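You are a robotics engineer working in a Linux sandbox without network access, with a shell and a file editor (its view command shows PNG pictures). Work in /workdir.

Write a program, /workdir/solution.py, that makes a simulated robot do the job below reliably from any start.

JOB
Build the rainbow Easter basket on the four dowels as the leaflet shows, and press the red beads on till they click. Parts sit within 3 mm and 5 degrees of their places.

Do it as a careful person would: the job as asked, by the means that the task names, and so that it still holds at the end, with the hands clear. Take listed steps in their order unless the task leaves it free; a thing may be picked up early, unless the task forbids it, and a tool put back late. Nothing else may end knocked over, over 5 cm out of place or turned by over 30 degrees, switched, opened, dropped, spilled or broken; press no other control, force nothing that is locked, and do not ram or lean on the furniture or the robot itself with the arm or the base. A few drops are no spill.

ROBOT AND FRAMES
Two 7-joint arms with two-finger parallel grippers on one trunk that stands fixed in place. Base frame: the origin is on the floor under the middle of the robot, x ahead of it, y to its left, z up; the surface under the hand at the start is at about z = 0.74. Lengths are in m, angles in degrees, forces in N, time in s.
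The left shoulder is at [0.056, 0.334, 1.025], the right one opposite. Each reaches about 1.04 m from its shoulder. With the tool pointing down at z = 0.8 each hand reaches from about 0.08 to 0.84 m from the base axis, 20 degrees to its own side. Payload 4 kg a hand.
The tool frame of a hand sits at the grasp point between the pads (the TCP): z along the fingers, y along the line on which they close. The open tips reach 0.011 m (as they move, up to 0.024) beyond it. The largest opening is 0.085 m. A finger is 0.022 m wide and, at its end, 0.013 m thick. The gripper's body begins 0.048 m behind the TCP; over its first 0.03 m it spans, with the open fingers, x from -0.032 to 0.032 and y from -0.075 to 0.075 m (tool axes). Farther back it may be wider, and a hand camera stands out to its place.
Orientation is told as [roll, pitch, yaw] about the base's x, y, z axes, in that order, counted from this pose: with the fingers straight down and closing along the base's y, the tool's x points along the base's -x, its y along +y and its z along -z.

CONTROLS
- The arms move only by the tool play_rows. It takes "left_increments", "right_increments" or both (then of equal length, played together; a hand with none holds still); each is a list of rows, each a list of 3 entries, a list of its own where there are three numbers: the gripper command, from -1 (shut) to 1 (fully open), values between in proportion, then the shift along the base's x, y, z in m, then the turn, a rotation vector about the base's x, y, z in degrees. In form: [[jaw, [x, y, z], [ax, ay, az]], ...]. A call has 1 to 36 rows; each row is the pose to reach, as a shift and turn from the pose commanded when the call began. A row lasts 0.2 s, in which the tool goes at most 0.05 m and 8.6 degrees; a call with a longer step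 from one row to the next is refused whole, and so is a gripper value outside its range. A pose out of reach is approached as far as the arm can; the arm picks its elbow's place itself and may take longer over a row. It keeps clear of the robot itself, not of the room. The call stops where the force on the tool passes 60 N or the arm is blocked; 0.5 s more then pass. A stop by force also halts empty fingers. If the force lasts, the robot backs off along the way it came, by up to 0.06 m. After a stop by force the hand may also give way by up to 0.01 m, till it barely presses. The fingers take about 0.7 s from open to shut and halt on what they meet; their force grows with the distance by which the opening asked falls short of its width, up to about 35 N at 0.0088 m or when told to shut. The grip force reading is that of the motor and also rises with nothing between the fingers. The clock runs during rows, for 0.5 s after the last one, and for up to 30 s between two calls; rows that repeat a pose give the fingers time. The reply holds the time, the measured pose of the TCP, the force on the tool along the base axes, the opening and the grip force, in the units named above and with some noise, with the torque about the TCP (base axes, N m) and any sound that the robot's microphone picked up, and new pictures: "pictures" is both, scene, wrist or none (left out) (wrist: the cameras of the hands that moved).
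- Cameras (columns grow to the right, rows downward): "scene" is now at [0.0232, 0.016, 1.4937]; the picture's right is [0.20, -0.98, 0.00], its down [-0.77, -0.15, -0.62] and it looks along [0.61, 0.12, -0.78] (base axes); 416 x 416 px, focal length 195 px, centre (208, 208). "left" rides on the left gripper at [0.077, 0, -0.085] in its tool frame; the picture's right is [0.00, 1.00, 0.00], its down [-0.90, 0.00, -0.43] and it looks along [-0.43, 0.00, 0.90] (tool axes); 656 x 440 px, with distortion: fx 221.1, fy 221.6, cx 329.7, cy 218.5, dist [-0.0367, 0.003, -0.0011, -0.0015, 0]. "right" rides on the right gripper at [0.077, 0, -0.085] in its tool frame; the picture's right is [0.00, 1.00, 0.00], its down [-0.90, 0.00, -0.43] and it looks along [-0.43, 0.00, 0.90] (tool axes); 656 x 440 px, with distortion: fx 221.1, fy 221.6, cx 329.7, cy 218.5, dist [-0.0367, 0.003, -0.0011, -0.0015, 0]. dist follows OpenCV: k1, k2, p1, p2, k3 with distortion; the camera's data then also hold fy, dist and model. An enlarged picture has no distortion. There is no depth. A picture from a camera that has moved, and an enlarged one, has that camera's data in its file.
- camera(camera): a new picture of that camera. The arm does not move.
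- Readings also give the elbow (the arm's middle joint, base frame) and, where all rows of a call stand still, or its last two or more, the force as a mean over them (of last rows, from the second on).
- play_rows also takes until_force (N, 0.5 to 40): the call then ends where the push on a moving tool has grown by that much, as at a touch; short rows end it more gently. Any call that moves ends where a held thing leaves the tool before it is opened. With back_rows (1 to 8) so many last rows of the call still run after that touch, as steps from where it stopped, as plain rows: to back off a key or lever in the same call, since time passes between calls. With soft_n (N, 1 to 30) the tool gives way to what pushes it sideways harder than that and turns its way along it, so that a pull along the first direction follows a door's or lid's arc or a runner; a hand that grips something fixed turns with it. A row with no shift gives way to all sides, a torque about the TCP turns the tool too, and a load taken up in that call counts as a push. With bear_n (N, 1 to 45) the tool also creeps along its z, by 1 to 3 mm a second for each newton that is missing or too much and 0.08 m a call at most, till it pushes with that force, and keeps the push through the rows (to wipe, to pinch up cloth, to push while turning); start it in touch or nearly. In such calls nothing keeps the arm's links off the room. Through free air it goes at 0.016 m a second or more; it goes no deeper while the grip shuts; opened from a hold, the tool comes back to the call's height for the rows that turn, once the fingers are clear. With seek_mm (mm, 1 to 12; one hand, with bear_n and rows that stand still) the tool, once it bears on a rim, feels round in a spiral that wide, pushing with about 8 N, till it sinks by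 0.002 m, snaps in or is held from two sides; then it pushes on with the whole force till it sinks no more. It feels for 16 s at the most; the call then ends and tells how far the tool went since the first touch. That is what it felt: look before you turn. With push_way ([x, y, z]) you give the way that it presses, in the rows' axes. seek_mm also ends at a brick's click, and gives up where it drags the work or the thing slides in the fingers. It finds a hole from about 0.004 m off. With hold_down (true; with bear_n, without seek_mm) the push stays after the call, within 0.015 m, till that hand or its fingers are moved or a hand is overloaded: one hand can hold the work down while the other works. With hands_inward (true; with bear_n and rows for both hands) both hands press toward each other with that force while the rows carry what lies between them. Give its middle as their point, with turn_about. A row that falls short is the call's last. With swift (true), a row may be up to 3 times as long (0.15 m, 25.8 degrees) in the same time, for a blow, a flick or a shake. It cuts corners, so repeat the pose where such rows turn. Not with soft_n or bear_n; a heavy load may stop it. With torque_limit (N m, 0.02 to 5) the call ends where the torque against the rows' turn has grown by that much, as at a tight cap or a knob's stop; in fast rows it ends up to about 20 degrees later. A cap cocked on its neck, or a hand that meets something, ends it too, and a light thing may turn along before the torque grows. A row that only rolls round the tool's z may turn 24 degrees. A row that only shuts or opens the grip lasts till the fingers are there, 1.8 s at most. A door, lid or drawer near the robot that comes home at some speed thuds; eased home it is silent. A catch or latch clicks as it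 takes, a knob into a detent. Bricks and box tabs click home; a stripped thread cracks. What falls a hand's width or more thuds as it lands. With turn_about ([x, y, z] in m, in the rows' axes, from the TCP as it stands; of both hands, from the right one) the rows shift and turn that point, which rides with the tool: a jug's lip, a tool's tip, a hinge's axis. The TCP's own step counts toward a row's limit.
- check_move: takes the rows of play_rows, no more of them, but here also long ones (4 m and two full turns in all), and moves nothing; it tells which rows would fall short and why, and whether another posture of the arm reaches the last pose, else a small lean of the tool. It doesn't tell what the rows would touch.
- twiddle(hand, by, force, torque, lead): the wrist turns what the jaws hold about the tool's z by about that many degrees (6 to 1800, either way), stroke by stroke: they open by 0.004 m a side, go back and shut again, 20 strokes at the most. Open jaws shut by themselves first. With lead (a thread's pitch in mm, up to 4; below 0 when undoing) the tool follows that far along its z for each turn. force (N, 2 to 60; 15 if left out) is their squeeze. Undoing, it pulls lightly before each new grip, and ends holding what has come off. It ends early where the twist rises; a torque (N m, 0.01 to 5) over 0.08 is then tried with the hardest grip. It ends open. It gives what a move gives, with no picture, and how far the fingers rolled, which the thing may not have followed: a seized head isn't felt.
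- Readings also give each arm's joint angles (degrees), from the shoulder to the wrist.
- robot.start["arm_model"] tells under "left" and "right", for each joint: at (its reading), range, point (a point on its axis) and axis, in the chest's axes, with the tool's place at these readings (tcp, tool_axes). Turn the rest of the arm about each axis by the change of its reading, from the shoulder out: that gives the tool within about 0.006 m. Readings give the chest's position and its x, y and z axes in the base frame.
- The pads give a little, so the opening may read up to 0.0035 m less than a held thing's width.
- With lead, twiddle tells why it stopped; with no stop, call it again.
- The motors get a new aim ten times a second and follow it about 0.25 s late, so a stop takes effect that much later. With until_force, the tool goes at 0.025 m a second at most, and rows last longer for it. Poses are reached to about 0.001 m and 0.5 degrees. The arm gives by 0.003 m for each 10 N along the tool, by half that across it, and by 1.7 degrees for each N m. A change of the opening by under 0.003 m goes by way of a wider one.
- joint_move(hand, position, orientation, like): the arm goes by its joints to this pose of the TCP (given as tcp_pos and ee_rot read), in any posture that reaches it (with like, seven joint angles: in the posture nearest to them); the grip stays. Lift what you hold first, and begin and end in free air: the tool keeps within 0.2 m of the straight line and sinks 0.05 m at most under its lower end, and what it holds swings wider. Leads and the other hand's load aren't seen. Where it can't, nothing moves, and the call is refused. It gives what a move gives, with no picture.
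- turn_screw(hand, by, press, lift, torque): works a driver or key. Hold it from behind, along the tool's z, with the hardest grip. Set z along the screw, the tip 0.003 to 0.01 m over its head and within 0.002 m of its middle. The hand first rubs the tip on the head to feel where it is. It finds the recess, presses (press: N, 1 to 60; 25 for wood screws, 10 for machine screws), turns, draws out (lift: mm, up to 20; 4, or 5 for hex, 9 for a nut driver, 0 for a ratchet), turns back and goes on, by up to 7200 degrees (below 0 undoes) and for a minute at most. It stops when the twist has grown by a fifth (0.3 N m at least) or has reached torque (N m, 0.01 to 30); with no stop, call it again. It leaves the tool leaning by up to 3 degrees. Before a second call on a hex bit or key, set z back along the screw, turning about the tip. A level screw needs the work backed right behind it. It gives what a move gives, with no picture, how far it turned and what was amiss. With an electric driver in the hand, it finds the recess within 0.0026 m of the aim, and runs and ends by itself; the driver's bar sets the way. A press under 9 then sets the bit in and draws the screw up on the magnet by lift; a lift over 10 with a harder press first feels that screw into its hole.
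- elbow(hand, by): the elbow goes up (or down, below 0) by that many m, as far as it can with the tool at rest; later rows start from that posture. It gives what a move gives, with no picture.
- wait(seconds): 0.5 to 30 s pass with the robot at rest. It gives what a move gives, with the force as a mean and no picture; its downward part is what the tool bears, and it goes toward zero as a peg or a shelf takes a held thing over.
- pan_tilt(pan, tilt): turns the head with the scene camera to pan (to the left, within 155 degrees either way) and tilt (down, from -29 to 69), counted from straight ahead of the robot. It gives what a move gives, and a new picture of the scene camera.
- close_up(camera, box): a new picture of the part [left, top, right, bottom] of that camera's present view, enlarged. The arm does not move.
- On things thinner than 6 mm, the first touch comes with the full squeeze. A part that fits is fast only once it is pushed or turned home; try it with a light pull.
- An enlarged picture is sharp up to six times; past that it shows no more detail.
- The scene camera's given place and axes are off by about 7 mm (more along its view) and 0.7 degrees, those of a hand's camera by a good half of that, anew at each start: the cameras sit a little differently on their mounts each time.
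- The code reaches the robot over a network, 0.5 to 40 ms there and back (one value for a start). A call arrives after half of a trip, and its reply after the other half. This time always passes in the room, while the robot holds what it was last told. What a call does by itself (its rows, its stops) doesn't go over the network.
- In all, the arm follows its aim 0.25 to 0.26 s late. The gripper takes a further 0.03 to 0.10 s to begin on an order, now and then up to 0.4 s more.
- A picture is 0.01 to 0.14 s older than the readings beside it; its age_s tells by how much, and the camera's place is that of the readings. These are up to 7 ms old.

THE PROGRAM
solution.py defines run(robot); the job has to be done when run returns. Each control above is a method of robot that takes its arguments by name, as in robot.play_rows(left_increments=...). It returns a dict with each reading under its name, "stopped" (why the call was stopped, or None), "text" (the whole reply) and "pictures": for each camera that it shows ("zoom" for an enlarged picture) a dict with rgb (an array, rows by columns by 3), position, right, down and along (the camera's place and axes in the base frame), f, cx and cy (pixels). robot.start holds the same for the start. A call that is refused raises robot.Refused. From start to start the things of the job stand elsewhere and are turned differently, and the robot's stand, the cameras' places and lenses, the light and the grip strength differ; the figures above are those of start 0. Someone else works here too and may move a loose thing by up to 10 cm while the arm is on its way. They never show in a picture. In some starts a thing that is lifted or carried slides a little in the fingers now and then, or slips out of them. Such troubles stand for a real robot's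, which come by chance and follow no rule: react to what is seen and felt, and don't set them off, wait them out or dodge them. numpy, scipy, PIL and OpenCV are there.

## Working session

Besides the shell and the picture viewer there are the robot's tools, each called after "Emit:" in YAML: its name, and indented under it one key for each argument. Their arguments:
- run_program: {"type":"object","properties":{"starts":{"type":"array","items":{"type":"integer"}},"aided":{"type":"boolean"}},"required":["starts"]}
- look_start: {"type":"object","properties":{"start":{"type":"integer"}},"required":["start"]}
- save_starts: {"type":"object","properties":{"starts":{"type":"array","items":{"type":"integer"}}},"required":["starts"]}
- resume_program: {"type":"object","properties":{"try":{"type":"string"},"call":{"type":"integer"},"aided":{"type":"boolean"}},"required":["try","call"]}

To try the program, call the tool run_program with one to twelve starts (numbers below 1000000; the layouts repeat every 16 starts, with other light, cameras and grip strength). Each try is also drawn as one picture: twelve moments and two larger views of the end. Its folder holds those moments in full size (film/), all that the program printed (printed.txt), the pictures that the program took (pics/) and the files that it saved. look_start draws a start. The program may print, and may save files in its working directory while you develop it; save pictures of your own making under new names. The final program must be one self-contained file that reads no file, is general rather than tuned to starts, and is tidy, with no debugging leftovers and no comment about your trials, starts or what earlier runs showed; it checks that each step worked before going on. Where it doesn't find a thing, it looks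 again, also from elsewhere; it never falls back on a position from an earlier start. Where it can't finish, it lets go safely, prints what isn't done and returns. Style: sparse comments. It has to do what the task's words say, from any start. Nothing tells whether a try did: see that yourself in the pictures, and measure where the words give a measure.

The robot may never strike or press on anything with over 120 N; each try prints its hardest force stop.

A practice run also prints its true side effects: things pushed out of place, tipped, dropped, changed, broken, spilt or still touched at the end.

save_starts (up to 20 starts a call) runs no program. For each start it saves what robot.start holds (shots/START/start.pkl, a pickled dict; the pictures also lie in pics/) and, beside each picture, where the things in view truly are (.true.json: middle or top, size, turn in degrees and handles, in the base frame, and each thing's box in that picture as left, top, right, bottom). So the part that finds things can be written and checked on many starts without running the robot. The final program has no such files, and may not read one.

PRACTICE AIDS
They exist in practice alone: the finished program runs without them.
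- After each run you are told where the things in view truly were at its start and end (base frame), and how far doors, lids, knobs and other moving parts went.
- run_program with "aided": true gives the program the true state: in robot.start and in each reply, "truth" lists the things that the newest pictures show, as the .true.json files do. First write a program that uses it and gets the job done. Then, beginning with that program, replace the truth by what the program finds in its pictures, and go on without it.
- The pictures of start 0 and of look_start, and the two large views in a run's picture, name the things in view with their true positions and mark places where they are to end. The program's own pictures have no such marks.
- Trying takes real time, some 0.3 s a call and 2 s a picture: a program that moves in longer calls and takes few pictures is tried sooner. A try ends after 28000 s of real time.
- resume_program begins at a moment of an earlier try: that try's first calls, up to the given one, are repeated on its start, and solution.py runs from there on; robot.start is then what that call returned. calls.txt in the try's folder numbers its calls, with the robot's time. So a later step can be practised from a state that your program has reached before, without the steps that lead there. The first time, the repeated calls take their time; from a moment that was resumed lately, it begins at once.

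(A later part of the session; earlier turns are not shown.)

```bash
cd /workdir; sed -n 330,470p src/f_job.py; cat dev/log.py; cat dev/drop.py; cat dev/beadx.py
```

```text
                self.find_base(arm, [arm.look()])
                continue
            over = shifted(scene.base.T @ spun, (rise + 0.01) * UP)
            if np.abs(place(over, part.skin()) - place(part.T, part.skin())).max() < 0.007:
                holes = place(arm.hold, part.holes if len(part.holes) else [[0, 0, -part.rest]])
                arm.settle(shifted(over, -0.007 * UP) @ inverse(arm.hold), holes, 0.0005)
                return spun
        return None

    def sink(self, arm, z, step, force):
        """Lowers the held part to a height or till it meets something, and tells how far above that it ended."""
        arm.shift((z - arm.held.position[2]) * UP, step, until_force=force)
        return arm.held.position[2] - z

    def thread(self, arm, spun):
        """Slides a slat or the hoop down its dowels."""
        part, z = arm.held, (self.scene.base.T @ spun)[2, 3]
        if self.sink(arm, z + self.scene.rise(part, spun) - 0.009, 0.001, 5) > 0.002:
            return False
        before = part.T
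        self.check_hold(arm, arm.look(part.points()))
        if np.abs(place(part.T, part.holes) - place(before, part.holes)).max() > 0.004:
            return False
        for force in (4, 6):
            if part.position[2] - z > 0.006:
                self.sink(arm, z + 0.004, 0.005, force)
        return self.sink(arm, z - 0.001, 0.001, 3) < 0.004

    def press(self, arm, spun):
        """Presses a bead on till it clicks."""
        z = (self.scene.base.T @ spun)[2, 3]
        self.sink(arm, z - 0.004, 0.0008, 10)
        return "snap" in arm.text

    def seat(self, arm, seat):
        """Puts the held part on its seat and lets go; False if the hand can't bring it there as it holds it."""
        part = arm.held
        for _ in range(3):
            spun = self.line_up(arm, seat)
            if spun is None:
                return False
            rise = self.scene.rise(part, seat)
            if self.press(arm, spun) if isinstance(part, Bead) else self.thread(arm, spun):
                self.let_go(arm, (rise + 0.02) * UP)
                part.T = self.scene.base.T @ spun
                return True
            clear = (self.scene.base.T @ spun)[2, 3] + rise + 0.01
            arm.shift((clear - part.position[2]) * UP, 0.008)
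        raise Trouble(f"the {part} does not go on its dowels")

    def check_seated(self, arm, part, seat):
        arm.rest()
        view = arm.look(part.points())
        T, quality = fit(part, part.T, [view], np.array([2, 2, 3, 1, 2, 1]), 0.004, self.scene.things())
        if quality > 0.4 and self.scene.sits_on(part, T, seat):
            return
        if not (self.hunt(part, part.position) and self.scene.sits_on(part, part.T, seat)):
            raise Trouble(f"the {part} is not on its seat")

    # ---- the order of work

    def next_part(self, kind, colour):
        """The part to go on with: one that has fallen on something, or else the one nearest the busy hand."""
        parts = [part for part in self.scene.loose if part.colour == colour]
        if not parts:
            raise Trouble(f"no {colour} {kind.__name__.lower()} is to be seen")
        side = min(self.arms, key=lambda arm: arm.parked).sign
        return max(parts, key=lambda part: side * part.position[1] + 100 * max(part.position[2] - BOARD - 0.012, 0))

    def fetch(self, kind, colour, seats):
        """One go at the next part of a step."""
        scene = self.scene
        part = self.next_part(kind, colour)
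        taken = [i for i, seat in enumerate(seats) if kind is not Bead and scene.sits_on(part, part.T, seat)]
        if not taken:
            arm, grasp, _ = scene.grasp(part, seats[0])
            arm = arm or min(self.arms, key=lambda arm: arm.effort(part.position))
            self.inspect(arm, part, tool_yaw(grasp.T) if grasp else arm.easy_yaw(part.position))
            arm, grasp, direct = scene.grasp(part, seats[0])
            if not grasp:
                return self.drag(part)
            if not (self.pick(arm, part, grasp) and direct and self.seat(arm, seats[0])):
                return self.lay_down(arm, seats[0])
            self.check_seated(arm, part, seats[0])
        scene.loose.remove(part)
        scene.built.append(part)
        del seats[taken[0] if taken else 0]

    def empty_hands(self):
        """Leaves both hands open and high over everything."""
        for arm in self.arms:
            if arm.held:
                self.lay_down(arm, self.to_do[0][2][0])
            elif not arm.parked and arm.opening < OPEN:
                self.let_go(arm, -0.04 * arm.T[:3, 2])
            if arm.position[2] < 0.98:
                arm.play(arm.line(arm.leaned(shifted(arm.aim, (0.99 - arm.position[2]) * UP))))
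            arm.opening = OPEN

    def fill_seat(self, kind, colour, seats):
        side = min(self.arms, key=lambda arm: arm.parked).sign
        seats.sort(key=lambda seat: -side * (self.scene.base.T @ seat)[1, 3])
        count, troubles, in_doubt = len(seats), 0, False
        for _ in range(12):
            try:
                if in_doubt:
                    self.empty_hands()
                    self.take_stock(thorough=troubles > 1)
                    in_doubt = False
                self.fetch(kind, colour, seats)
            except self.mishaps as trouble:
                print(f"Trying again: {trouble}.")
                troubles, in_doubt = troubles + 1, True
            if len(seats) < count:
                return
        raise Trouble(f"a {colour} {kind.__name__.lower()} could not be fitted")

    def build(self):
        for arm in self.arms:
            self.park(arm)
        self.find_base(self.arms[0], [arm.first for arm in self.arms])
        for arm in self.arms:
            self.calibrate(arm)
        self.survey()
        while self.to_do:
            self.fill_seat(*self.to_do[0])
            self.to_do = [step for step in self.to_do if step[2]]


def run(robot):
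    builder = Builder(robot)
    try:
        builder.build()
    except builder.mishaps as trouble:
        left = ", ".join(f"{len(seats)} {colour} {kind.__name__.lower()}" for kind, colour, seats in builder.to_do)
        print(f"Stopped: {trouble}. Not fitted: {left}.")
        with suppress(*builder.mishaps):
            builder.empty_hands()
    for arm in builder.arms:
        builder.park(arm)


# ======== dev logging
import pickle,time,re,traceback,functools
np.set_printoptions(suppress=True,linewidth=200,precision=4)
NOTES=[]; FITS=[]; STATE=dict(n=0,t=0,truth=None,troubles=0,depth=0)
def note(*a): NOTES.append(f"[{STATE['n']} {STATE['t']:.0f}s] "+' '.join(str(x) for x in a))
def fmt(T): return f"{T[:3,3].round(4)} y{yaw_of(T):.1f} rp{roll_and_pitch(T).round(1)}"
class Proxy:
    def __init__(s,r): s.r=r; s.start=r.start; s.Refused=r.Refused
    def __getattr__(s,name):
        def call(**k):
            out=getattr(s.r,name)(**k); STATE['n']+=1; STATE['t']=out.get('time_s',STATE['t'])
            for p in (out.get('pictures') or {}).values(): p['n']=STATE['n']+1
            if out.get('truth'): STATE['truth']=out['truth']
            extra=[l for l in out['text'].split('\n') if not re.match(r'(time_s|left_|right_|chest|head pan|picture|(left|right) joints allow|\s*$)',l)]
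            extra=[l.split('; the commanded')[0] for l in extra if 'changed by as much as was asked' not in l and 'stops so far' not in l]
            if name in('play_rows','joint_move') and extra: note('   reply:',' | '.join(extra)[:260])
            if name=='joint_move': note('joint_move',out[k['hand']+'_joint angles'])
            return out
        return call
_fit=fit
def fit(part,T,views,spread,reach,things,riders=(),arm=None):
    R,q=_fit(part,T,views,spread,reach,things,riders,arm); D=inverse(T)@R
    note(f"   fit {part} pics{[v.picture.get('n') for v in views]} q={q:.2f} d={(D[:3,3]*1e3).round(1)} r={turn_of(D[:3,:3]).round(1)}")
    FITS.append(dict(kind=type(part).__name__,colour=part.colour,T=T,R=R,q=q,spread=spread,reach=reach,things=[(type(t).__name__,t.colour,t.T.copy(),t is part,t in riders) for t in things],
      views=[dict(pic={k:x for k,x in v.picture.items() if k!='rgb'},side=v.arm.side,tool=v.tool,width=v.width,mount=v.arm.mount) for v in views]))
    return R,q
def traced(cls,name,say):
    f=getattr(cls,name)
    @functools.wraps(f)
    def g(self,*a,**k):
        t0=time.process_time()
        try: r=f(self,*a,**k)
        except Trouble as e:
            if not hasattr(e,'seen'):
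                e.seen=1; note('TROUBLE in',name,e); STATE['troubles']+=1
            raise
        m=say(self,r,time.process_time()-t0,*a,**k)
        if m: note(name,m)
        return r
    setattr(cls,name,g)
def st(a): return f"{a.side} at {a.position} F{a.force} w{a.width}"
traced(Scene,'drag',lambda s,r,t,p:f"{p} {r[0].side} at {r[1][:3,3]} lean{tool_lean(r[1])[:2].round()} way {r[2]} {t:.1f}s")
traced(Scene,'grasp',lambda s,r,t,p,seat:f"NONE {p} {fmt(p.T)} {t:.1f}s" if not r[0] else f"{p} {fmt(p.T)} {r[0].side} direct={r[2]} lean{tool_lean(r[1].T)[:2].round()} off{r[1].hold[0,3]:.3f} bite{r[1].bite*1e3:.1f} room{(r[1].opening-r[1].span)*1e3:.0f} span{r[1].span:.4f} tw{r[0].twist(r[1].T):.0f} {t:.1f}s")
traced(Scene,'free_spot',lambda s,r,t,a,seat:"None" if r is None else f"{r[:3,3]} lean{tool_lean(r)[:2].round()} {t:.1f}s")
traced(Builder,'hunt',lambda s,r,t,p,*a:f"{r} {p} {fmt(p.T)} {t:.1f}s")
traced(Builder,'travel',lambda s,r,t,a,g:None if r else f"SHORT goal {g[:3,3]} lean{tool_lean(g)[:2].round()} tw{a.twist(g):.0f} str{a.stretch(g):.3f} {st(a)} j{a.joints}")
traced(Builder,'survey',lambda s,r,t,*a,**k:f"{len(s.scene.loose)} parts leaflet {s.scene.leaflet and s.scene.leaflet.position} {t:.1f}s "+' '.join(f"{p.colour[:2]}{p.position[:2].round(3)}" for p in s.scene.loose))
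traced(Builder,'calibrate',lambda s,r,t,a:f"{a.side} {fmt(s.scene.base.T)} mount {a.mount[:3,3]} {turn_of(a.mount[:3,:3]).round(2)}")
traced(Builder,'find_base',lambda s,r,t,*a:fmt(s.scene.base.T))
traced(Builder,'pick',lambda s,r,t,a,p,g:f"{r} {st(a)} hold z {a.hold[2,3]:.4f} planned {g.hold[2,3]:.4f}")
traced(Arm,'shift',lambda s,r,t,*a,**k:st(s)+f' by {a[0]}' if k and not(s.held and s.held.position[2]>.765) else None)
traced(Builder,'topple',lambda s,r,t,a,p:st(a))
traced(Builder,'lay_down',lambda s,r,t,a,seat:st(a))
traced(Builder,'line_up',lambda s,r,t,a,seat:f"{r is not None} {st(a)} base {fmt(s.scene.base.T)}"+('' if r is None else f" err{((a.held.position-(s.scene.base.T@r)[:3,3])*1e3).round(1)} tw{a.twist(a.T):.0f} lean{tool_lean(a.T)[:2].round(1)}"))
traced(Builder,'sink',lambda s,r,t,a,*k:f"left {r*1e3:.1f} {st(a)}")
traced(Builder,'seat',lambda s,r,t,a,seat:f"{r}")
for n in('inspect','check_hold','check_seated','thread','press','reach','empty_hands','next_part','take_stock','drag'): traced(Builder,n,lambda *a,**k:None)
_fetch=Builder.fetch
def fetch(self,*a,**k):
    if STATE['troubles']>=MAXTROUBLE or len(self.scene.built)>=MAXPARTS: raise KeyboardInterrupt
    note('======',a[1],len(self.scene.built))
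    return _fetch(self,*a,**k)
Builder.fetch=fetch
_run=run
def run(robot):
    try: _run(Proxy(robot))
    except KeyboardInterrupt: print('dev stop')
    except Exception: note(traceback.format_exc()); print(traceback.format_exc()[-600:])
    print('time',round(STATE['t']),'calls',STATE['n'],'troubles',STATE['troubles'])
    open('notes.txt','w').write('\n'.join(NOTES)+'\n'); pickle.dump(FITS,open('fits.pkl','wb'))
CHANCE={Slat:.3,Hoop:.7,Bead:.5}
_play=Arm.play
def truths(name):
    t=STATE['truth']; t=t.get('things',t) if isinstance(t,dict) else t
    return [(x['centre'],x['yaw'],x['tilt']) for x in (t or []) if name in x['name']]
def play(self,poses,**o):
    part=self.held
    if 'rng' not in STATE: STATE['rng']=np.random.default_rng(int(abs(self.first.picture['rgb'].sum()))%2**31); STATE['done']={}
    rng=STATE['rng']
    key=part and (part.colour,len(STATE['b'].scene.built))
    if part and not o and len(poses)>5 and poses[-1][2,3]>.845 and key not in STATE['done']:
        STATE['done'][key]=1
        if rng.random()<CHANCE[type(part)]:
            k=int(len(poses)*(1-.6*rng.random()**1.5)); k=min(k,len(poses)-1)
            if k>20: _play(self,poses[:k-10]); poses=poses[k-10:]; k=10
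            rows=self.rows(poses[:k+1]+[poses[min(k+1,len(poses)-1)]]*2)
            for r in rows[k-1:]: r[0]=2*(self.width+.008)/OPEN-1
            self.held=None; self.read(self.robot.play_rows(**{self.side+'_increments':rows})); self.aim=self.T.copy(); self.opening=self.width
            note('INJECTED drop of',part,'at',self.position,'rel base',self.position-STATE['b'].scene.base.position,'row',k,'of',len(poses))
            print('injected',part); STATE['troubles']-=1
            raise Trouble(f"the {part} slipped out of the fingers")
    return _play(self,poses,**o)
Arm.play=play
_init=Builder.__init__
def init(self,robot): _init(self,robot); STATE['b']=self
Builder.__init__=init
CASES=[[(0,0,0),(1.2,0,0),(0,1.2,0),(2,0,0)],[(0,0,8),(0,0,15),(0,0,25),(-2,0,0)],[(0,2,0),(0,0,-12),(2.8,0,0),(0,0,-20)]]
_init=Builder.__init__
def init(self,robot):
    _init(self,robot); self.to_do=self.to_do[-1:]; x=robot.start['left_tcp_pos'][0]
    STATE['cases']=list(CASES[int(np.argmin(np.abs(np.array([.4739,.4807,.4531])-x)))])
Builder.__init__=init
_survey=Builder.survey
def survey(self,thorough=False):
    keep=self.to_do; self.to_do=list(leaflet_steps())[:-1]+keep; _survey(self,thorough); self.to_do=keep
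Builder.survey=survey
def press(self,arm,spun):
    z=(self.scene.base.T@spun)[2,3]; case=STATE['cases'].pop(0) if STATE['cases'] and len(STATE['cases'])==len(self.to_do[0][2]) else (0,0,0)
    dx,dy,tilt=case
    T=turned_about(arm.T,arm.held.position-.005*UP,tilt*arm.T[:3,1]); T=shifted(T,1e-3*(dx*arm.T[:3,0]+dy*arm.T[:3,1]))
    if any(case): arm.play(arm.line(T)); arm.settle(T,[arm.hold[:3,3]],.0003)
    out=[]; p0=arm.held.position.copy()
    for f in (3,6,10,15,22):
        left=self.sink(arm,z-.004-f*.0003,.0008,f); out.append(f"{f}N {left*1e3:.1f} {(arm.held.position-p0)[:2]*1e3} F{arm.force}")
        if 'snap' in arm.text: break
    print(case,'SNAP' if 'snap' in arm.text else 'none',' | '.join(out))
    return 'snap' in arm.text
Builder.press=press
```

```bash
cd /workdir; cat src/c_vision.py
```

```text
# ---------------------------------------------------------------- pictures

SHADES = {"wood": (170, 135, 97), "white": (200, 196, 192), "red": (190, 52, 48), "purple": (140, 95, 175),
          "blue": (78, 130, 186), "green": (88, 150, 74), "yellow": (215, 182, 56), "orange": (225, 134, 62),
          "pink": (215, 136, 166)}


def chroma(rgb):
    """Hue and saturation as a complex number."""
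    r, g, b = np.moveaxis(np.asarray(rgb, np.float32), -1, 0)
    return (r - (g + b) / 2 + 0.866j * (g - b)) / (np.maximum(np.maximum(r, g), b) + 8)


def unlikeness(rgb, shade):
    """How far the pixels' chroma is from a shade's, allowing for glare that has cut off their red."""
    gap = np.abs(chroma(rgb) - chroma(shade))
    glaring = rgb[..., 0] > 250
    for glare in (0, 45):
        rest = rgb[glaring] - glare
        rest[:, 0] = np.clip(rest[:, 1] * shade[0] / (shade[1] + 1e-6), rest[:, 0], 340 - glare)
        gap[glaring] = np.minimum(gap[glaring], np.abs(chroma(rest) - chroma(shade)))
    return gap


def likeness(rgb, colour, shades=SHADES):
    """From 0 to 1: how much nearer these pixels are to a colour than to any other."""
    near = unlikeness(rgb, shades[colour])
    rival = np.min([unlikeness(rgb, shade) for name, shade in shades.items() if name != colour], axis=0)
    lit = np.clip((rgb.max(-1) - (45 if colour == "white" else 15)) / 25, 0, 1)
    return np.clip(0.5 + 1.5 * (rival - near) / (rival + near + 1e-6), 0, 1) * lit


def balanced(rgb):
    """The picture under light in which the wood has its usual shade."""
    rgb = np.asarray(rgb, np.float32)
    c = chroma(rgb)
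    wood = (np.abs(np.angle(c, deg=True) - 31) < 14) & (np.abs(np.abs(c) - 0.37) < 0.17)
    wood &= np.abs(rgb[..., 0] - 150) < 100
    if wood.mean() < 0.05:
        return rgb
    gain = SHADES["wood"] / np.median(rgb[wood], axis=0)
    return rgb * (gain / gain[0]).astype(np.float32)


class View:
    """A picture of a hand's camera."""

    def __init__(self, picture, arm):
        self.picture, self.arm, self.tool, self.width = picture, arm, arm.T.copy(), arm.width
        axes = np.array([picture["right"], picture["down"], picture["along"]]).T
        self.nominal = pose(picture["position"], Rotation.from_matrix(axes).as_matrix())
        self.size = np.array(picture["rgb"].shape[1::-1])

    @cached_property
    def rgb(self):
        return balanced(self.picture["rgb"])

    @property
    def eye(self):
        return place(self.nominal, self.arm.mount[:3, 3])

    def project(self, points):
        p = self.picture
        local = place(inverse(self.nominal @ self.arm.mount), points)
        depth = np.maximum(local[..., 2], 0.005)
        x, y = local[..., 0] / depth, local[..., 1] / depth
        if "dist" in p:
            k1, k2, p1, p2, k3 = p["dist"]
            r = np.minimum(x * x + y * y, 4)
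            k = 1 + r * (k1 + r * (k2 + r * k3)) + 2 * (p1 * y + p2 * x) * (r < 4)
            x, y = x * k + p2 * r, y * k + p1 * r
        return np.stack([p["f"] * x + p["cx"] - 0.5, p.get("fy", p["f"]) * y + p["cy"] - 0.5], -1)

    def scale(self, points):
        """Pixels per metre at these points."""
        return self.picture["f"] / np.maximum(place(inverse(self.nominal), points)[..., 2], 0.02)

    def mask(self, ground, coats):
        """A mask on which convex things are painted in turn, each with its value, and last the gripper."""
        mask = np.full(self.size[::-1], ground, np.uint8)
        palm = box((-0.032, 0.032), (-0.04, 0.04), (-0.085, -0.07))
        links = [box((-0.018, 0.018), (s * self.width / 2, s * 0.066), (-0.075, -0.045)) for s in (1, -1)]
        gripper = [(place(self.tool, corners(b)), 0) for b in finger_boxes(self.width) + links + [palm]]
        for hull, value in coats + gripper:
            uv = np.clip(self.project(hull), -5000, 5000)
            cv2.fillConvexPoly(mask, cv2.convexHull(np.round(uv).astype(np.int32)), value)
        return cv2.erode(mask, np.ones((5, 5), np.uint8), borderValue=0)

    def free(self, hulls=()):
        """A mask of the pixels that neither the gripper nor these convex things cover."""
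        return self.mask(1, [(hull, 0) for hull in hulls])


def sample(image, uv):
    uv = np.atleast_3d(np.asarray(uv, np.float32).T).T if np.ndim(uv) == 2 else uv.astype(np.float32)
    return cv2.remap(image, np.ascontiguousarray(uv), None, cv2.INTER_LINEAR)


# ---------------------------------------------------------------- finding parts

class Plan:
    """The table as seen from above, put together from views."""
    CELL = 0.002

    def __init__(self, views, middle, half, z=BOARD + 0.004, hidden=()):
        self.grid = self.cells(middle, half, z)
        self.rgb = np.zeros(self.grid.shape, np.float32)
        best = np.zeros(self.grid.shape[:2])
        for view in views:
            uv, ray = view.project(self.grid), view.eye - self.grid
            worth = sample(view.free(hidden), uv) * ray[..., 2] ** 2 / np.linalg.norm(ray, axis=-1) ** 3
            self.rgb[worth > best] = sample(view.rgb, uv)[worth > best]
            best = np.maximum(best, worth)

    @classmethod
    def cells(cls, middle, half, z):
        x, y = (m + cls.CELL * np.arange(-int(h / cls.CELL), int(h / cls.CELL) + 1) for m, h in zip(middle, half))
        return np.stack(np.broadcast_arrays(x[None, :], y[:, None], z), -1)

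    @classmethod
    @cache
    def stencil(cls, kind, yaw):
        zones = kind.pattern(cls.cells((0, 0), (kind.extent,) * 2, 0) @ turn(yaw * UP))
        return sum(weight * zone / zone.sum() for weight, zone in zones).astype(np.float32)

    def find(self, kind, colour, least=0.5):
        """Likely parts of this kind and colour, best first, each with the share of wood round it."""
        member = likeness(self.rgb, colour).astype(np.float32)
        score, best = np.full(member.shape, -1, np.float32), np.zeros(member.shape)
        for yaw in kind.yaws:
            match = cv2.filter2D(member, -1, self.stencil(kind, yaw), borderType=cv2.BORDER_CONSTANT)
            best[match > score] = yaw
            score = np.maximum(score, match)
        found = []
        while len(found) < 8 and score.max() > least:
            cell = np.unravel_index(score.argmax(), score.shape)
            part = kind(colour, level(self.grid[cell], best[cell]))
            near = tuple(slice(max(i - 60, 0), i + 60) for i in cell)
            gap = distance(part.T, kind.boxes[kind.footprint], self.grid[near])
            part.setting = likeness(self.rgb[near][(gap > 0.006) & (gap < 0.03)], "wood").mean()
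            score[near][gap < (0.06 if kind is Hoop else 0.009)] = -1
            found.append(part)
        return found


def likely_poses(part, views, middle, things, board):
    """How a part may lie near the middle, going by the points in space that the views agree to be of its colour.

    Pixels count half where a known thing, or the room beyond the board, may account for them."""
    coats = [(place(thing.T, piece), int(shade != part.colour)) for thing in things for shade, piece in thing.outlines]
    coats = sorted([(board, 1)] + coats, key=lambda coat: coat[0][:, 2].max())
    maps = [likeness(view.rgb, part.colour) * (1 + view.mask(0, coats)) / 2 for view in views]

    def votes(points):
        return sum(sample(image, view.project(points)) for image, view in zip(maps, views))

    cells = np.vstack([Plan.cells(middle, (0.17, 0.17), z)[::2, ::2] for z in np.arange(TABLE, TABLE + 0.2, 0.004)])
    tally = votes(cells)
    points = cells[tally > max(0.7 * tally.max(), 2.2)]
    guesses = part.guesses(points) if len(points) > 10 else []
    return sorted(guesses, key=lambda T: -votes(place(T, part.skin())).mean())[:8]


# ---------------------------------------------------------------- measuring parts

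def silhouette(view, T, piece):
    """Points along the outline of a convex piece, and the outline's direction at each."""
    ring = cv2.convexHull(view.project(place(T, piece)).astype(np.float32), returnPoints=False)[:, 0]
    loop = piece[np.r_[ring, ring[0]]]
    steps = np.diff(loop, axis=0)
    run = np.r_[0, np.cumsum(np.linalg.norm(steps, axis=1) + 1e-9)]
    # Short sides count for more than their length: they alone fix a slat lengthwise.
    worth = np.r_[0, np.cumsum(np.minimum(np.diff(run), 0.02 + 0.25 * np.diff(run)))]
    at = np.interp((np.arange(60) + 0.5) / 60 * worth[-1], worth, run)
    index = np.searchsorted(run, at) - 1
    return loop[index] + (at - run[index])[:, None] * unit(steps[index]), unit(steps[index])


def edge_marks(view, free, T, points, along, reach, inside):
    """Looks across an expected outline for the real one; inside rates colours as on its inner side."""
    world = place(T, points)
    uv = view.project(world)
    tangent = unit(view.project(place(T, points + 1e-4 * along)) - uv)
    normal = np.c_[tangent[:, 1], -tangent[:, 0]]
    scale = view.scale(world)
    span = np.maximum(reach * scale, 1.5)
    steps = np.arange(-np.ceil(span.max()) - 5, np.ceil(span.max()) + 5.1, 0.5)
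    track = uv[:, None] + steps[:, None] * normal[:, None]
    profile = sample(view.rgb, track)
    rating = inside(profile)
    drop = (rating[:, :-8] - rating[:, 8:]) * (sample(free, track)[:, 4:-4] > 0)
    favour = np.exp(-0.5 * (steps[4:-4] / span[:, None]) ** 2) * (np.abs(steps[4:-4]) <= span[:, None] + 1)
    rows = np.arange(len(uv))
    peak = np.argmax(drop * favour, axis=1)
    found = drop[rows, peak] * (favour[rows, peak] > 0) > 0.35
    # The edge lies where the colour is halfway between its two sides.
    window = profile[rows[:, None], np.clip(peak[:, None] + np.arange(-1, 10), 0, len(steps) - 1)]
    change = window[:, -1] - window[:, 0]
    share = np.einsum("ijk,ik->ij", window - window[:, :1], change) / ((change ** 2).sum(1, keepdims=True) + 1e-6)
    offset = steps[peak + 4] + 0.5 * (5.5 - np.clip(share, 0, 1).sum(1))
    shown = sample(free, uv)[0] > 0
    keep = shown & found
    return dict(view=view, points=points[keep], uv=(uv + offset[:, None] * normal)[keep], normal=normal[keep],
                scale=scale[keep], shown=shown.sum())


def shade_at(view, free, uv, colour):
    """The shade that a colour has at these pixels."""
    shades = sample(view.rgb, uv)[0]
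    shades = shades[(unlikeness(shades, SHADES[colour]) < 0.2) & (sample(free, uv)[0] > 0) & (shades.max(-1) > 40)]
    return np.median(shades, axis=0) if len(shades) > 8 else SHADES[colour]


def edges_of(part, T, view):
    for colour, piece in part.outlines:
        points, along = silhouette(view, T, piece)
        keep = points[:, 2] > part.lowest_edge
        if keep.any():
            yield colour, piece.mean(0), points[keep], along[keep]


def screens(part, T, view, things):
    """The boxes of the things that hide some of the part's outline."""
    outline = place(T, np.vstack([part.holes] + [edge[2] for edge in edges_of(part, T, view)])) + 0.003 * UP
    for thing in things:
        there = T if thing is part else thing.T
        start, end = place(inverse(there), outline), place(inverse(there), view.eye)
        for b in thing.boxes[thing.footprint.stop if thing is part else 0:]:
            cuts = (corners(b)[[0, -1], None] - start) / (end - start + 1e-9)
            if (cuts.min(0).max(1, initial=0) <= cuts.max(0).min(1, initial=1)).any():
                yield place(there, corners(b))


def marks_of(part, T, view, free, reach):
    marks = []
    for colour, middle, points, along in edges_of(part, T, view):
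        inner, outer = (view.project(place(T, middle + share * (points - middle))) for share in (0.5, 1.8))
        shades = {**SHADES, colour: shade_at(view, free, inner, colour), "wood": shade_at(view, free, outer, "wood")}
        marks.append(edge_marks(view, free, T, points, along, reach, lambda rgb: likeness(rgb, colour, shades)))
    for hole in part.holes:
        ray = unit(place(inverse(T), view.eye) - hole)
        if abs(ray[2]) < 0.35:
            continue
        middle, rim = hole + np.sign(ray[2]) * part.rest * UP, circle(1, 16)
        face = np.median(sample(view.rgb, view.project(place(T, middle + 0.0065 * rim)))[0], axis=0)

        def differs(rgb):
            return np.clip(np.linalg.norm(rgb - face, axis=-1) / (np.linalg.norm(face) + 1) / 0.3, 0, 1)
        along = -np.sign(ray[2]) * np.cross(UP, rim)
        marks.append(edge_marks(view, free, T, middle + 0.0036 * rim, along, min(reach, 0.0025), differs))
    return marks


def misses(mark, T):
    """How far, in metres, the edges found lie from the outline."""
    return ((mark["view"].project(place(T, mark["points"])) - mark["uv"]) * mark["normal"]).sum(1) / mark["scale"]


def fit(part, T, views, spread, reach, things, riders=(), arm=None):
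    """The pose near T at which the part's outline meets the edges in the views, and the share of it that does.

    spread is how far T may be off: along the part's axes in mm, about them in degrees. The things may hide the
    part, and the riders move with it. Given an arm, the seat of its camera is fitted too."""
    def moved(x):
        if arm:
            arm.mount = pose(x[6:9] * 0.004, turn(x[9:] * 0.6))
        return T @ pose(x[:3] * spread[:3] / 1000, turn(x[3:6] * spread[3:]))

    def residuals(x):
        guess = moved(x)
        off = np.concatenate([np.zeros(0)] + [misses(mark, guess) for mark in marks]) / (0.25 * reach)
        return np.r_[np.sign(off) * np.sqrt(np.log1p(off ** 2)), x * 0.0005 / (0.25 * reach)]

    x = np.zeros(12 if arm else 6)
    members = [(member, inverse(part.T) @ member.T) for member in (part, *riders)]
    sights = [(member, seat, view, view.free(screens(member, T @ seat, view, things)))
              for member, seat in members for view in views]
    for reach in np.geomspace(reach, 0.0012, 5):
        marks = [dict(mark, points=place(seat, mark["points"])) for member, seat, view, free in sights
                 for mark in marks_of(member, moved(x) @ seat, view, free, reach) if mark["shown"]]
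        x = least_squares(residuals, x, max_nfev=8).x
    best = moved(x)
    hits = sum(np.exp(-0.5 * (misses(mark, best) * np.minimum(mark["scale"], 1600)) ** 2).sum() for mark in marks)
    return best, hits / max(sum(mark["shown"] for mark in marks), 20 * len(views))


def bead_axes(views, middle):
    """How a bead is turned, going by its dark hole and by the flat round that, which cuts its outline."""
    ways = [turn(yaw * UP) @ turn([0, tilt, 0]) for tilt in (0, *range(50, 181, 6)) for yaw in range(0, 360, 6)]
    mouths, score = -np.array(ways)[:, :, 2], 0
    for view in views:
        ray, free = unit(view.eye - middle), view.free()
        facing, hole, cap = mouths @ ray, *(view.project(middle + r * mouths) for r in (Bead.rest, 0.009))
        light = sample(view.rgb, hole)[0, :, 0]
        dark = np.clip(2 - 2.5 * light / np.median(light), 0, 1)
        cut = np.clip(np.abs(np.angle(chroma(sample(view.rgb, cap)[0]), deg=True)) / 10 - 1, 0, 1)
        signs = np.where(facing > 0.3, dark, cut) - 0.4
        score += signs * (facing > -0.3) * sample(free, hole)[0]
    return ways[np.argmax(score)]


def best_fit(part, guesses, views, things):
    fits = [(part.T, 0)]
    for T in guesses:
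        fits.append(fit(part, T, views, part.spread, 0.01, things))
        if fits[-1][1] > 0.82:
            break
    T, quality = max(fits, key=lambda f: f[1])
    return T @ tilted(180 if isinstance(part, Slat) and T[2, 2] < 0 else 0, 0), quality
```

```bash
cd /workdir; ls runs | tail -30; cat dev/n.sh dev/nf.sh dev/t10.py dev/df.py; cat lay.txt | head -40
```

```text
015_start107
015_start108
015_start109
015_start111
015_start97
015_start98
016_start102
016_start107
016_start109
016_start112
016_start113
016_start115
016_start116
016_start117
016_start121
016_start124
016_start127
016_start98
017_start102
017_start107
017_start109
017_start115
017_start116
017_start117
017_start124
017_start98
018_start109
019_start0
019_start1
019_start2
#!/bin/bash
# n.sh run-prefix : condensed notes
for d in /workdir/runs/$1*; do echo "#### $d"; grep -E "${2:-TROUBLE|reply|SHORT|joint_move|Error|line [0-9]+}" $d/notes.txt | cut -c1-${3:-220}; done
#!/bin/bash
grep -vE "${5:-^\[[0-9]+ [0-9]+s\]    fit}" /workdir/runs/$1/notes.txt | awk -F'[][ ]' -v a=$2 -v b=$3 '$2>=a && $2<=b' | cut -c1-${4:-200}
from lib import *
import json
def world(s):
    d=pickle.load(open(f'/workdir/shots/{s}/start.pkl','rb')); r=types.SimpleNamespace(start=d)
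    arms=[Arm(r,x) for x in('left','right')]; sc=Scene(arms)
    th={}
    for c in('scene','left','right'):
        for t in json.load(open(f'/workdir/shots/{s}/pics/000_{c}.true.json'))['things']: th[tuple(t['centre'])]=t
    for t in th.values():
        c=np.array(t['centre']); n=t['name']
        if 'base' in n: sc.base=Base('green',level((*c[:2],.767),wrap(t['yaw'],90)))
        elif 'hoop' in n: sc.loose.append(Hoop('white',level((*c[:2],c[2]-.0415),t['yaw'])))
        elif 'bead' in n: sc.loose.append(Bead('red',level((*c[:2],c[2]-.0015),0)))
        elif 'slat' in n:
            T=level((*c[:2],c[2]+.0005),t['yaw']); p=Slat('purple',T); p.tilt=t['tilt']; sc.loose.append(p)
    sp=np.array([p.position for p in sc.loose]); sc.area=box(*zip(sp.min(0),sp.max(0)))[:,:2]
    for p in sc.loose:
        if getattr(p,'tilt',0)>8:
            o=[p.T@tilted(k*p.tilt,0) for k in(1,-1)]; p.T=min(o,key=lambda T:sc.inside(T[:3,3]+.01*T[:3,2]))
        else: p.T=p.resting(p.T)
    V=[a.first for a in arms]
    l=Plan(V,sc.base.position[:2]+[.4,0],(.2,.5),TABLE).find(Leaflet,'white',.3)
    if l: sc.leaflet=Leaflet('white',l[0].T@tilted(0,23))
    return sc
if __name__=='__main__':
  for s in map(int,sys.argv[1:]):
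    sc=world(s); steps=list(leaflet_steps()); print('start',s,sc.base.position,sc.leaflet and sc.leaflet.position,len(sc.loose))
    for p in sc.loose:
        seats=steps[6][2] if isinstance(p,Hoop) else steps[7][2] if isinstance(p,Bead) else steps[0][2]
        seat=min(seats,key=lambda T:abs((sc.base.T@T)[1,3]-p.position[1])); t0=time.time()
        try: a,g,d=sc.grasp(p,seat)
        except Trouble as e: print('   !!',e,p.position); continue
        ln=tool_lean(g.T); dt=time.time()-t0
        if not d or np.linalg.norm(ln)>1 or dt>2 or p.position[2]<.75:
            print('  ',type(p).__name__,p.position,getattr(p,'tilt',''),a.side,'direct' if d else 'RELAY','lean',ln[:2].round(),'off',round(g.hold[0,3],3),'bite',round(g.bite*1e3,1),'room',round((g.opening-g.span)*1e3),'tw',round(a.twist(g.T)),'clr',round(1e3*clearance(g.T,g.opening,sc.cloud(p.position,p))),'t',round(dt,1))
# df.py cols run:nums... : draw logged fits by picture number
from lib import *
import functools,os
def load(run):
    return pickle.load(open(f'/workdir/runs/{run}/fits.pkl','rb'))
@functools.cache
def files(run):
    ns=[int(l.split()[0])+1 for l in open(f'/workdir/runs/{run}/calls.txt') if l.split()[-1] in('camera','close_up')]
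    fs=sorted((f for f in glob.glob(f'/workdir/runs/{run}/pics/*.png') if not os.path.basename(f).startswith('000')),key=lambda f:int(os.path.basename(f).split('_')[0]))
    return dict(zip(ns[::-1],fs[::-1]))
def views(run,F):
    V=[]
    for v in F['views']:
        a=Fake(v['side']); a.T=v['tool']; a.width=v['width']; a.mount=v['mount']; p=dict(v['pic'])
        f=files(run)[p['n']]; p['rgb']=cv2.imread(f)[...,::-1].copy(); V.append(View(p,a))
    return V
def rebuild(F):
    part=globals()[F['kind']](F['colour'],F['T']); things=[]; riders=[]
    for k,c,T,me,rider in F['things']:
        t=part if me else globals()[k](c,T); things.append(t)
        if rider: riders.append(t)
    return part,things,riders
def picture(v,part,things,riders,R):
    im=np.clip(v.picture['rgb'],0,255).astype(np.uint8)[...,::-1].copy()
    for m in (part,*riders):
        T=R@inverse(part.T)@m.T; fr=v.free(screens(m,T,v,things))
        if m is part: cv2.drawContours(im,cv2.findContours(fr,cv2.RETR_LIST,cv2.CHAIN_APPROX_NONE)[0],-1,(255,255,0),1)
        for k in marks_of(m,T,v,fr,.0012):
            for u,d in zip(k['uv'],misses(k,T)): cv2.circle(im,tuple(np.round(u).astype(int)),1,(0,255,0) if abs(d)<.0005 else (0,0,255),-1)
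    return im
if __name__=='__main__':
    ims=[]
    for arg in sys.argv[2:]:
        run,ns=arg.split(':'); L=load(run)
        for n in ns.split(','):
            if n.endswith('p'):
                ims.append(cv2.imread(files(run)[int(n[:-1])])); continue
            F=max([F for F in L if any(v['pic'].get('n')==int(n.rstrip('b')) for v in F['views']) and (F['kind']=='Base')==n.endswith('b')],key=lambda F:F['q'])
            for v in views(run,F):
                im=picture(v,*rebuild(F),F['R']); cv2.putText(im,f"{run[4:]} {v.picture['n']} q{F['q']:.2f}",(3,18),0,.6,(0,255,255),2); ims.append(im)
    mos(ims,int(sys.argv[1]),'/workdir/v.png',scale=min(1,2.4/int(sys.argv[1])))
start 0 [0.4739, 0.3349, 1.0969] [0.4522, -0.0832, 1.0735] [0.0, -0.1, 0.0] [0.0, 0.0, 0.0] [11.4, 51.3] [0.0, -0.0, 1.0247]
    basket hoop [0.712, 0.114, 0.792] [0.14, 0.128, 0.089] -69.0 0 [0.748, 0.837] {}
    basket slat [0.466, 0.321, 0.752] [0.14, 0.018, 0.009] 58.0 0 [0.748, 0.757] {}
    basket slat [0.467, 0.527, 0.752] [0.14, 0.018, 0.009] -147.0 0 [0.748, 0.757] {}
    basket slat [0.509, -0.284, 0.752] [0.14, 0.018, 0.009] -3.0 0 [0.748, 0.757] {}
    basket slat [0.542, -0.034, 0.752] [0.14, 0.018, 0.009] -59.0 0 [0.748, 0.757] {}
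    basket slat [0.555, 0.326, 0.752] [0.14, 0.018, 0.009] -88.0 0 [0.748, 0.757] {}
    basket slat [0.611, -0.074, 0.752] [0.14, 0.018, 0.009] -92.0 0 [0.748, 0.757] {}
    basket slat [0.638, 0.519, 0.752] [0.14, 0.018, 0.009] 19.0 0 [0.748, 0.757] {}
    basket slat [0.65, 0.401, 0.752] [0.14, 0.018, 0.009] -97.0 0 [0.748, 0.757] {}
    basket slat [0.657, 0.242, 0.752] [0.14, 0.018, 0.009] -171.0 0 [0.748, 0.757] {}
    basket slat [0.664, -0.252, 0.752] [0.14, 0.018, 0.009] 53.0 0 [0.748, 0.757] {}
    basket slat [0.665, -0.073, 0.752] [0.14, 0.018, 0.009] -90.0 0 [0.748, 0.757] {}
    basket slat [0.719, -0.073, 0.752] [0.14, 0.018, 0.009] -88.0 0 [0.748, 0.757] {}
    dowel base [0.505, 0.126, 0.794] [0.15, 0.15, 0.091] -90.0 0 [0.748, 0.839] {}
    wooden bead [0.605, 0.335, 0.757] [0.021, 0.021, 0.018] -150.0 0 [0.748, 0.766] {}
    wooden bead [0.692, 0.433, 0.757] [0.021, 0.021, 0.018] 69.0 0 [0.748, 0.766] {}
start 1 [0.4807, 0.2533, 1.0427] [0.4446, -0.1175, 1.0503] [0.0, 0.0, 0.1] [0.0, 0.0, 0.0] [10.5, 56.6] [0.0, 0.0002, 1.0247]
    basket hoop [0.625, 0.075, 0.792] [0.14, 0.128, 0.089] -90.0 0 [0.748, 0.837] {}
    basket slat [0.348, -0.085, 0.749] [0.14, 0.018, 0.009] 88.0 90 [0.74, 0.758] {}
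    basket slat [0.404, 0.251, 0.752] [0.14, 0.018, 0.009] -81.0 0 [0.748, 0.757] {}
    basket slat [0.407, 0.465, 0.752] [0.14, 0.018, 0.009] -125.0 0 [0.748, 0.757] {}
    basket slat [0.433, -0.195, 0.752] [0.14, 0.018, 0.009] 10.0 0 [0.748, 0.757] {}
    basket slat [0.449, 0.275, 0.752] [0.14, 0.018, 0.009] -90.0 0 [0.748, 0.757] {}
    basket slat [0.488, 0.254, 0.752] [0.14, 0.018, 0.009] 89.0 0 [0.748, 0.757] {}
    basket slat [0.542, -0.325, 0.752] [0.14, 0.018, 0.009] -6.0 0 [0.748, 0.757] {}
    basket slat [0.557, -0.125, 0.752] [0.14, 0.018, 0.009] -92.0 0 [0.748, 0.757] {}
    basket slat [0.557, 0.275, 0.752] [0.14, 0.018, 0.009] -92.0 0 [0.748, 0.757] {}
    basket slat [0.666, 0.299, 0.752] [0.14, 0.018, 0.009] -84.0 0 [0.748, 0.757] {}
    basket slat [0.692, -0.097, 0.752] [0.14, 0.018, 0.009] 77.0 0 [0.748, 0.757] {}
    basket slat [0.735, 0.069, 0.744] [0.14, 0.018, 0.009] 94.0 0 [0.74, 0.749] {}
    dowel base [0.452, 0.075, 0.794] [0.15, 0.15, 0.091] -90.0 0 [0.748, 0.839] {}
    wooden bead [0.546, 0.476, 0.757] [0.021, 0.021, 0.018] 89.0 0 [0.748, 0.766] {}
    wooden bead [0.716, 0.207, 0.749] [0.021, 0.021, 0.018] -16.0 0 [0.74, 0.758] {}
start 2 [0.4531, 0.3005, 1.0279] [0.4284, -0.1673, 1.0697] [0.0, -0.1, 0.1] [0.0, 0.0, 0.0] [6.0, 60.7] [0.0001, -0.0001, 1.0247]
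    basket hoop [0.483, 0.038, 0.792] [0.14, 0.128, 0.089] -4.0 0 [0.748, 0.837] {}
    basket slat [0.195, 0.306, 0.744] [0.14, 0.018, 0.009] 92.0 0 [0.74, 0.749] {}
    basket slat [0.245, -0.125, 0.752] [0.14, 0.018, 0.009] -92.0 0 [0.748, 0.757] {}
    basket slat [0.286, 0.395, 0.752] [0.14, 0.018, 0.009] -128.0 0 [0.748, 0.757] {}
    basket slat [0.299, -0.125, 0.752] [0.14, 0.018, 0.009] -90.0 0 [0.748, 0.757] {}
```

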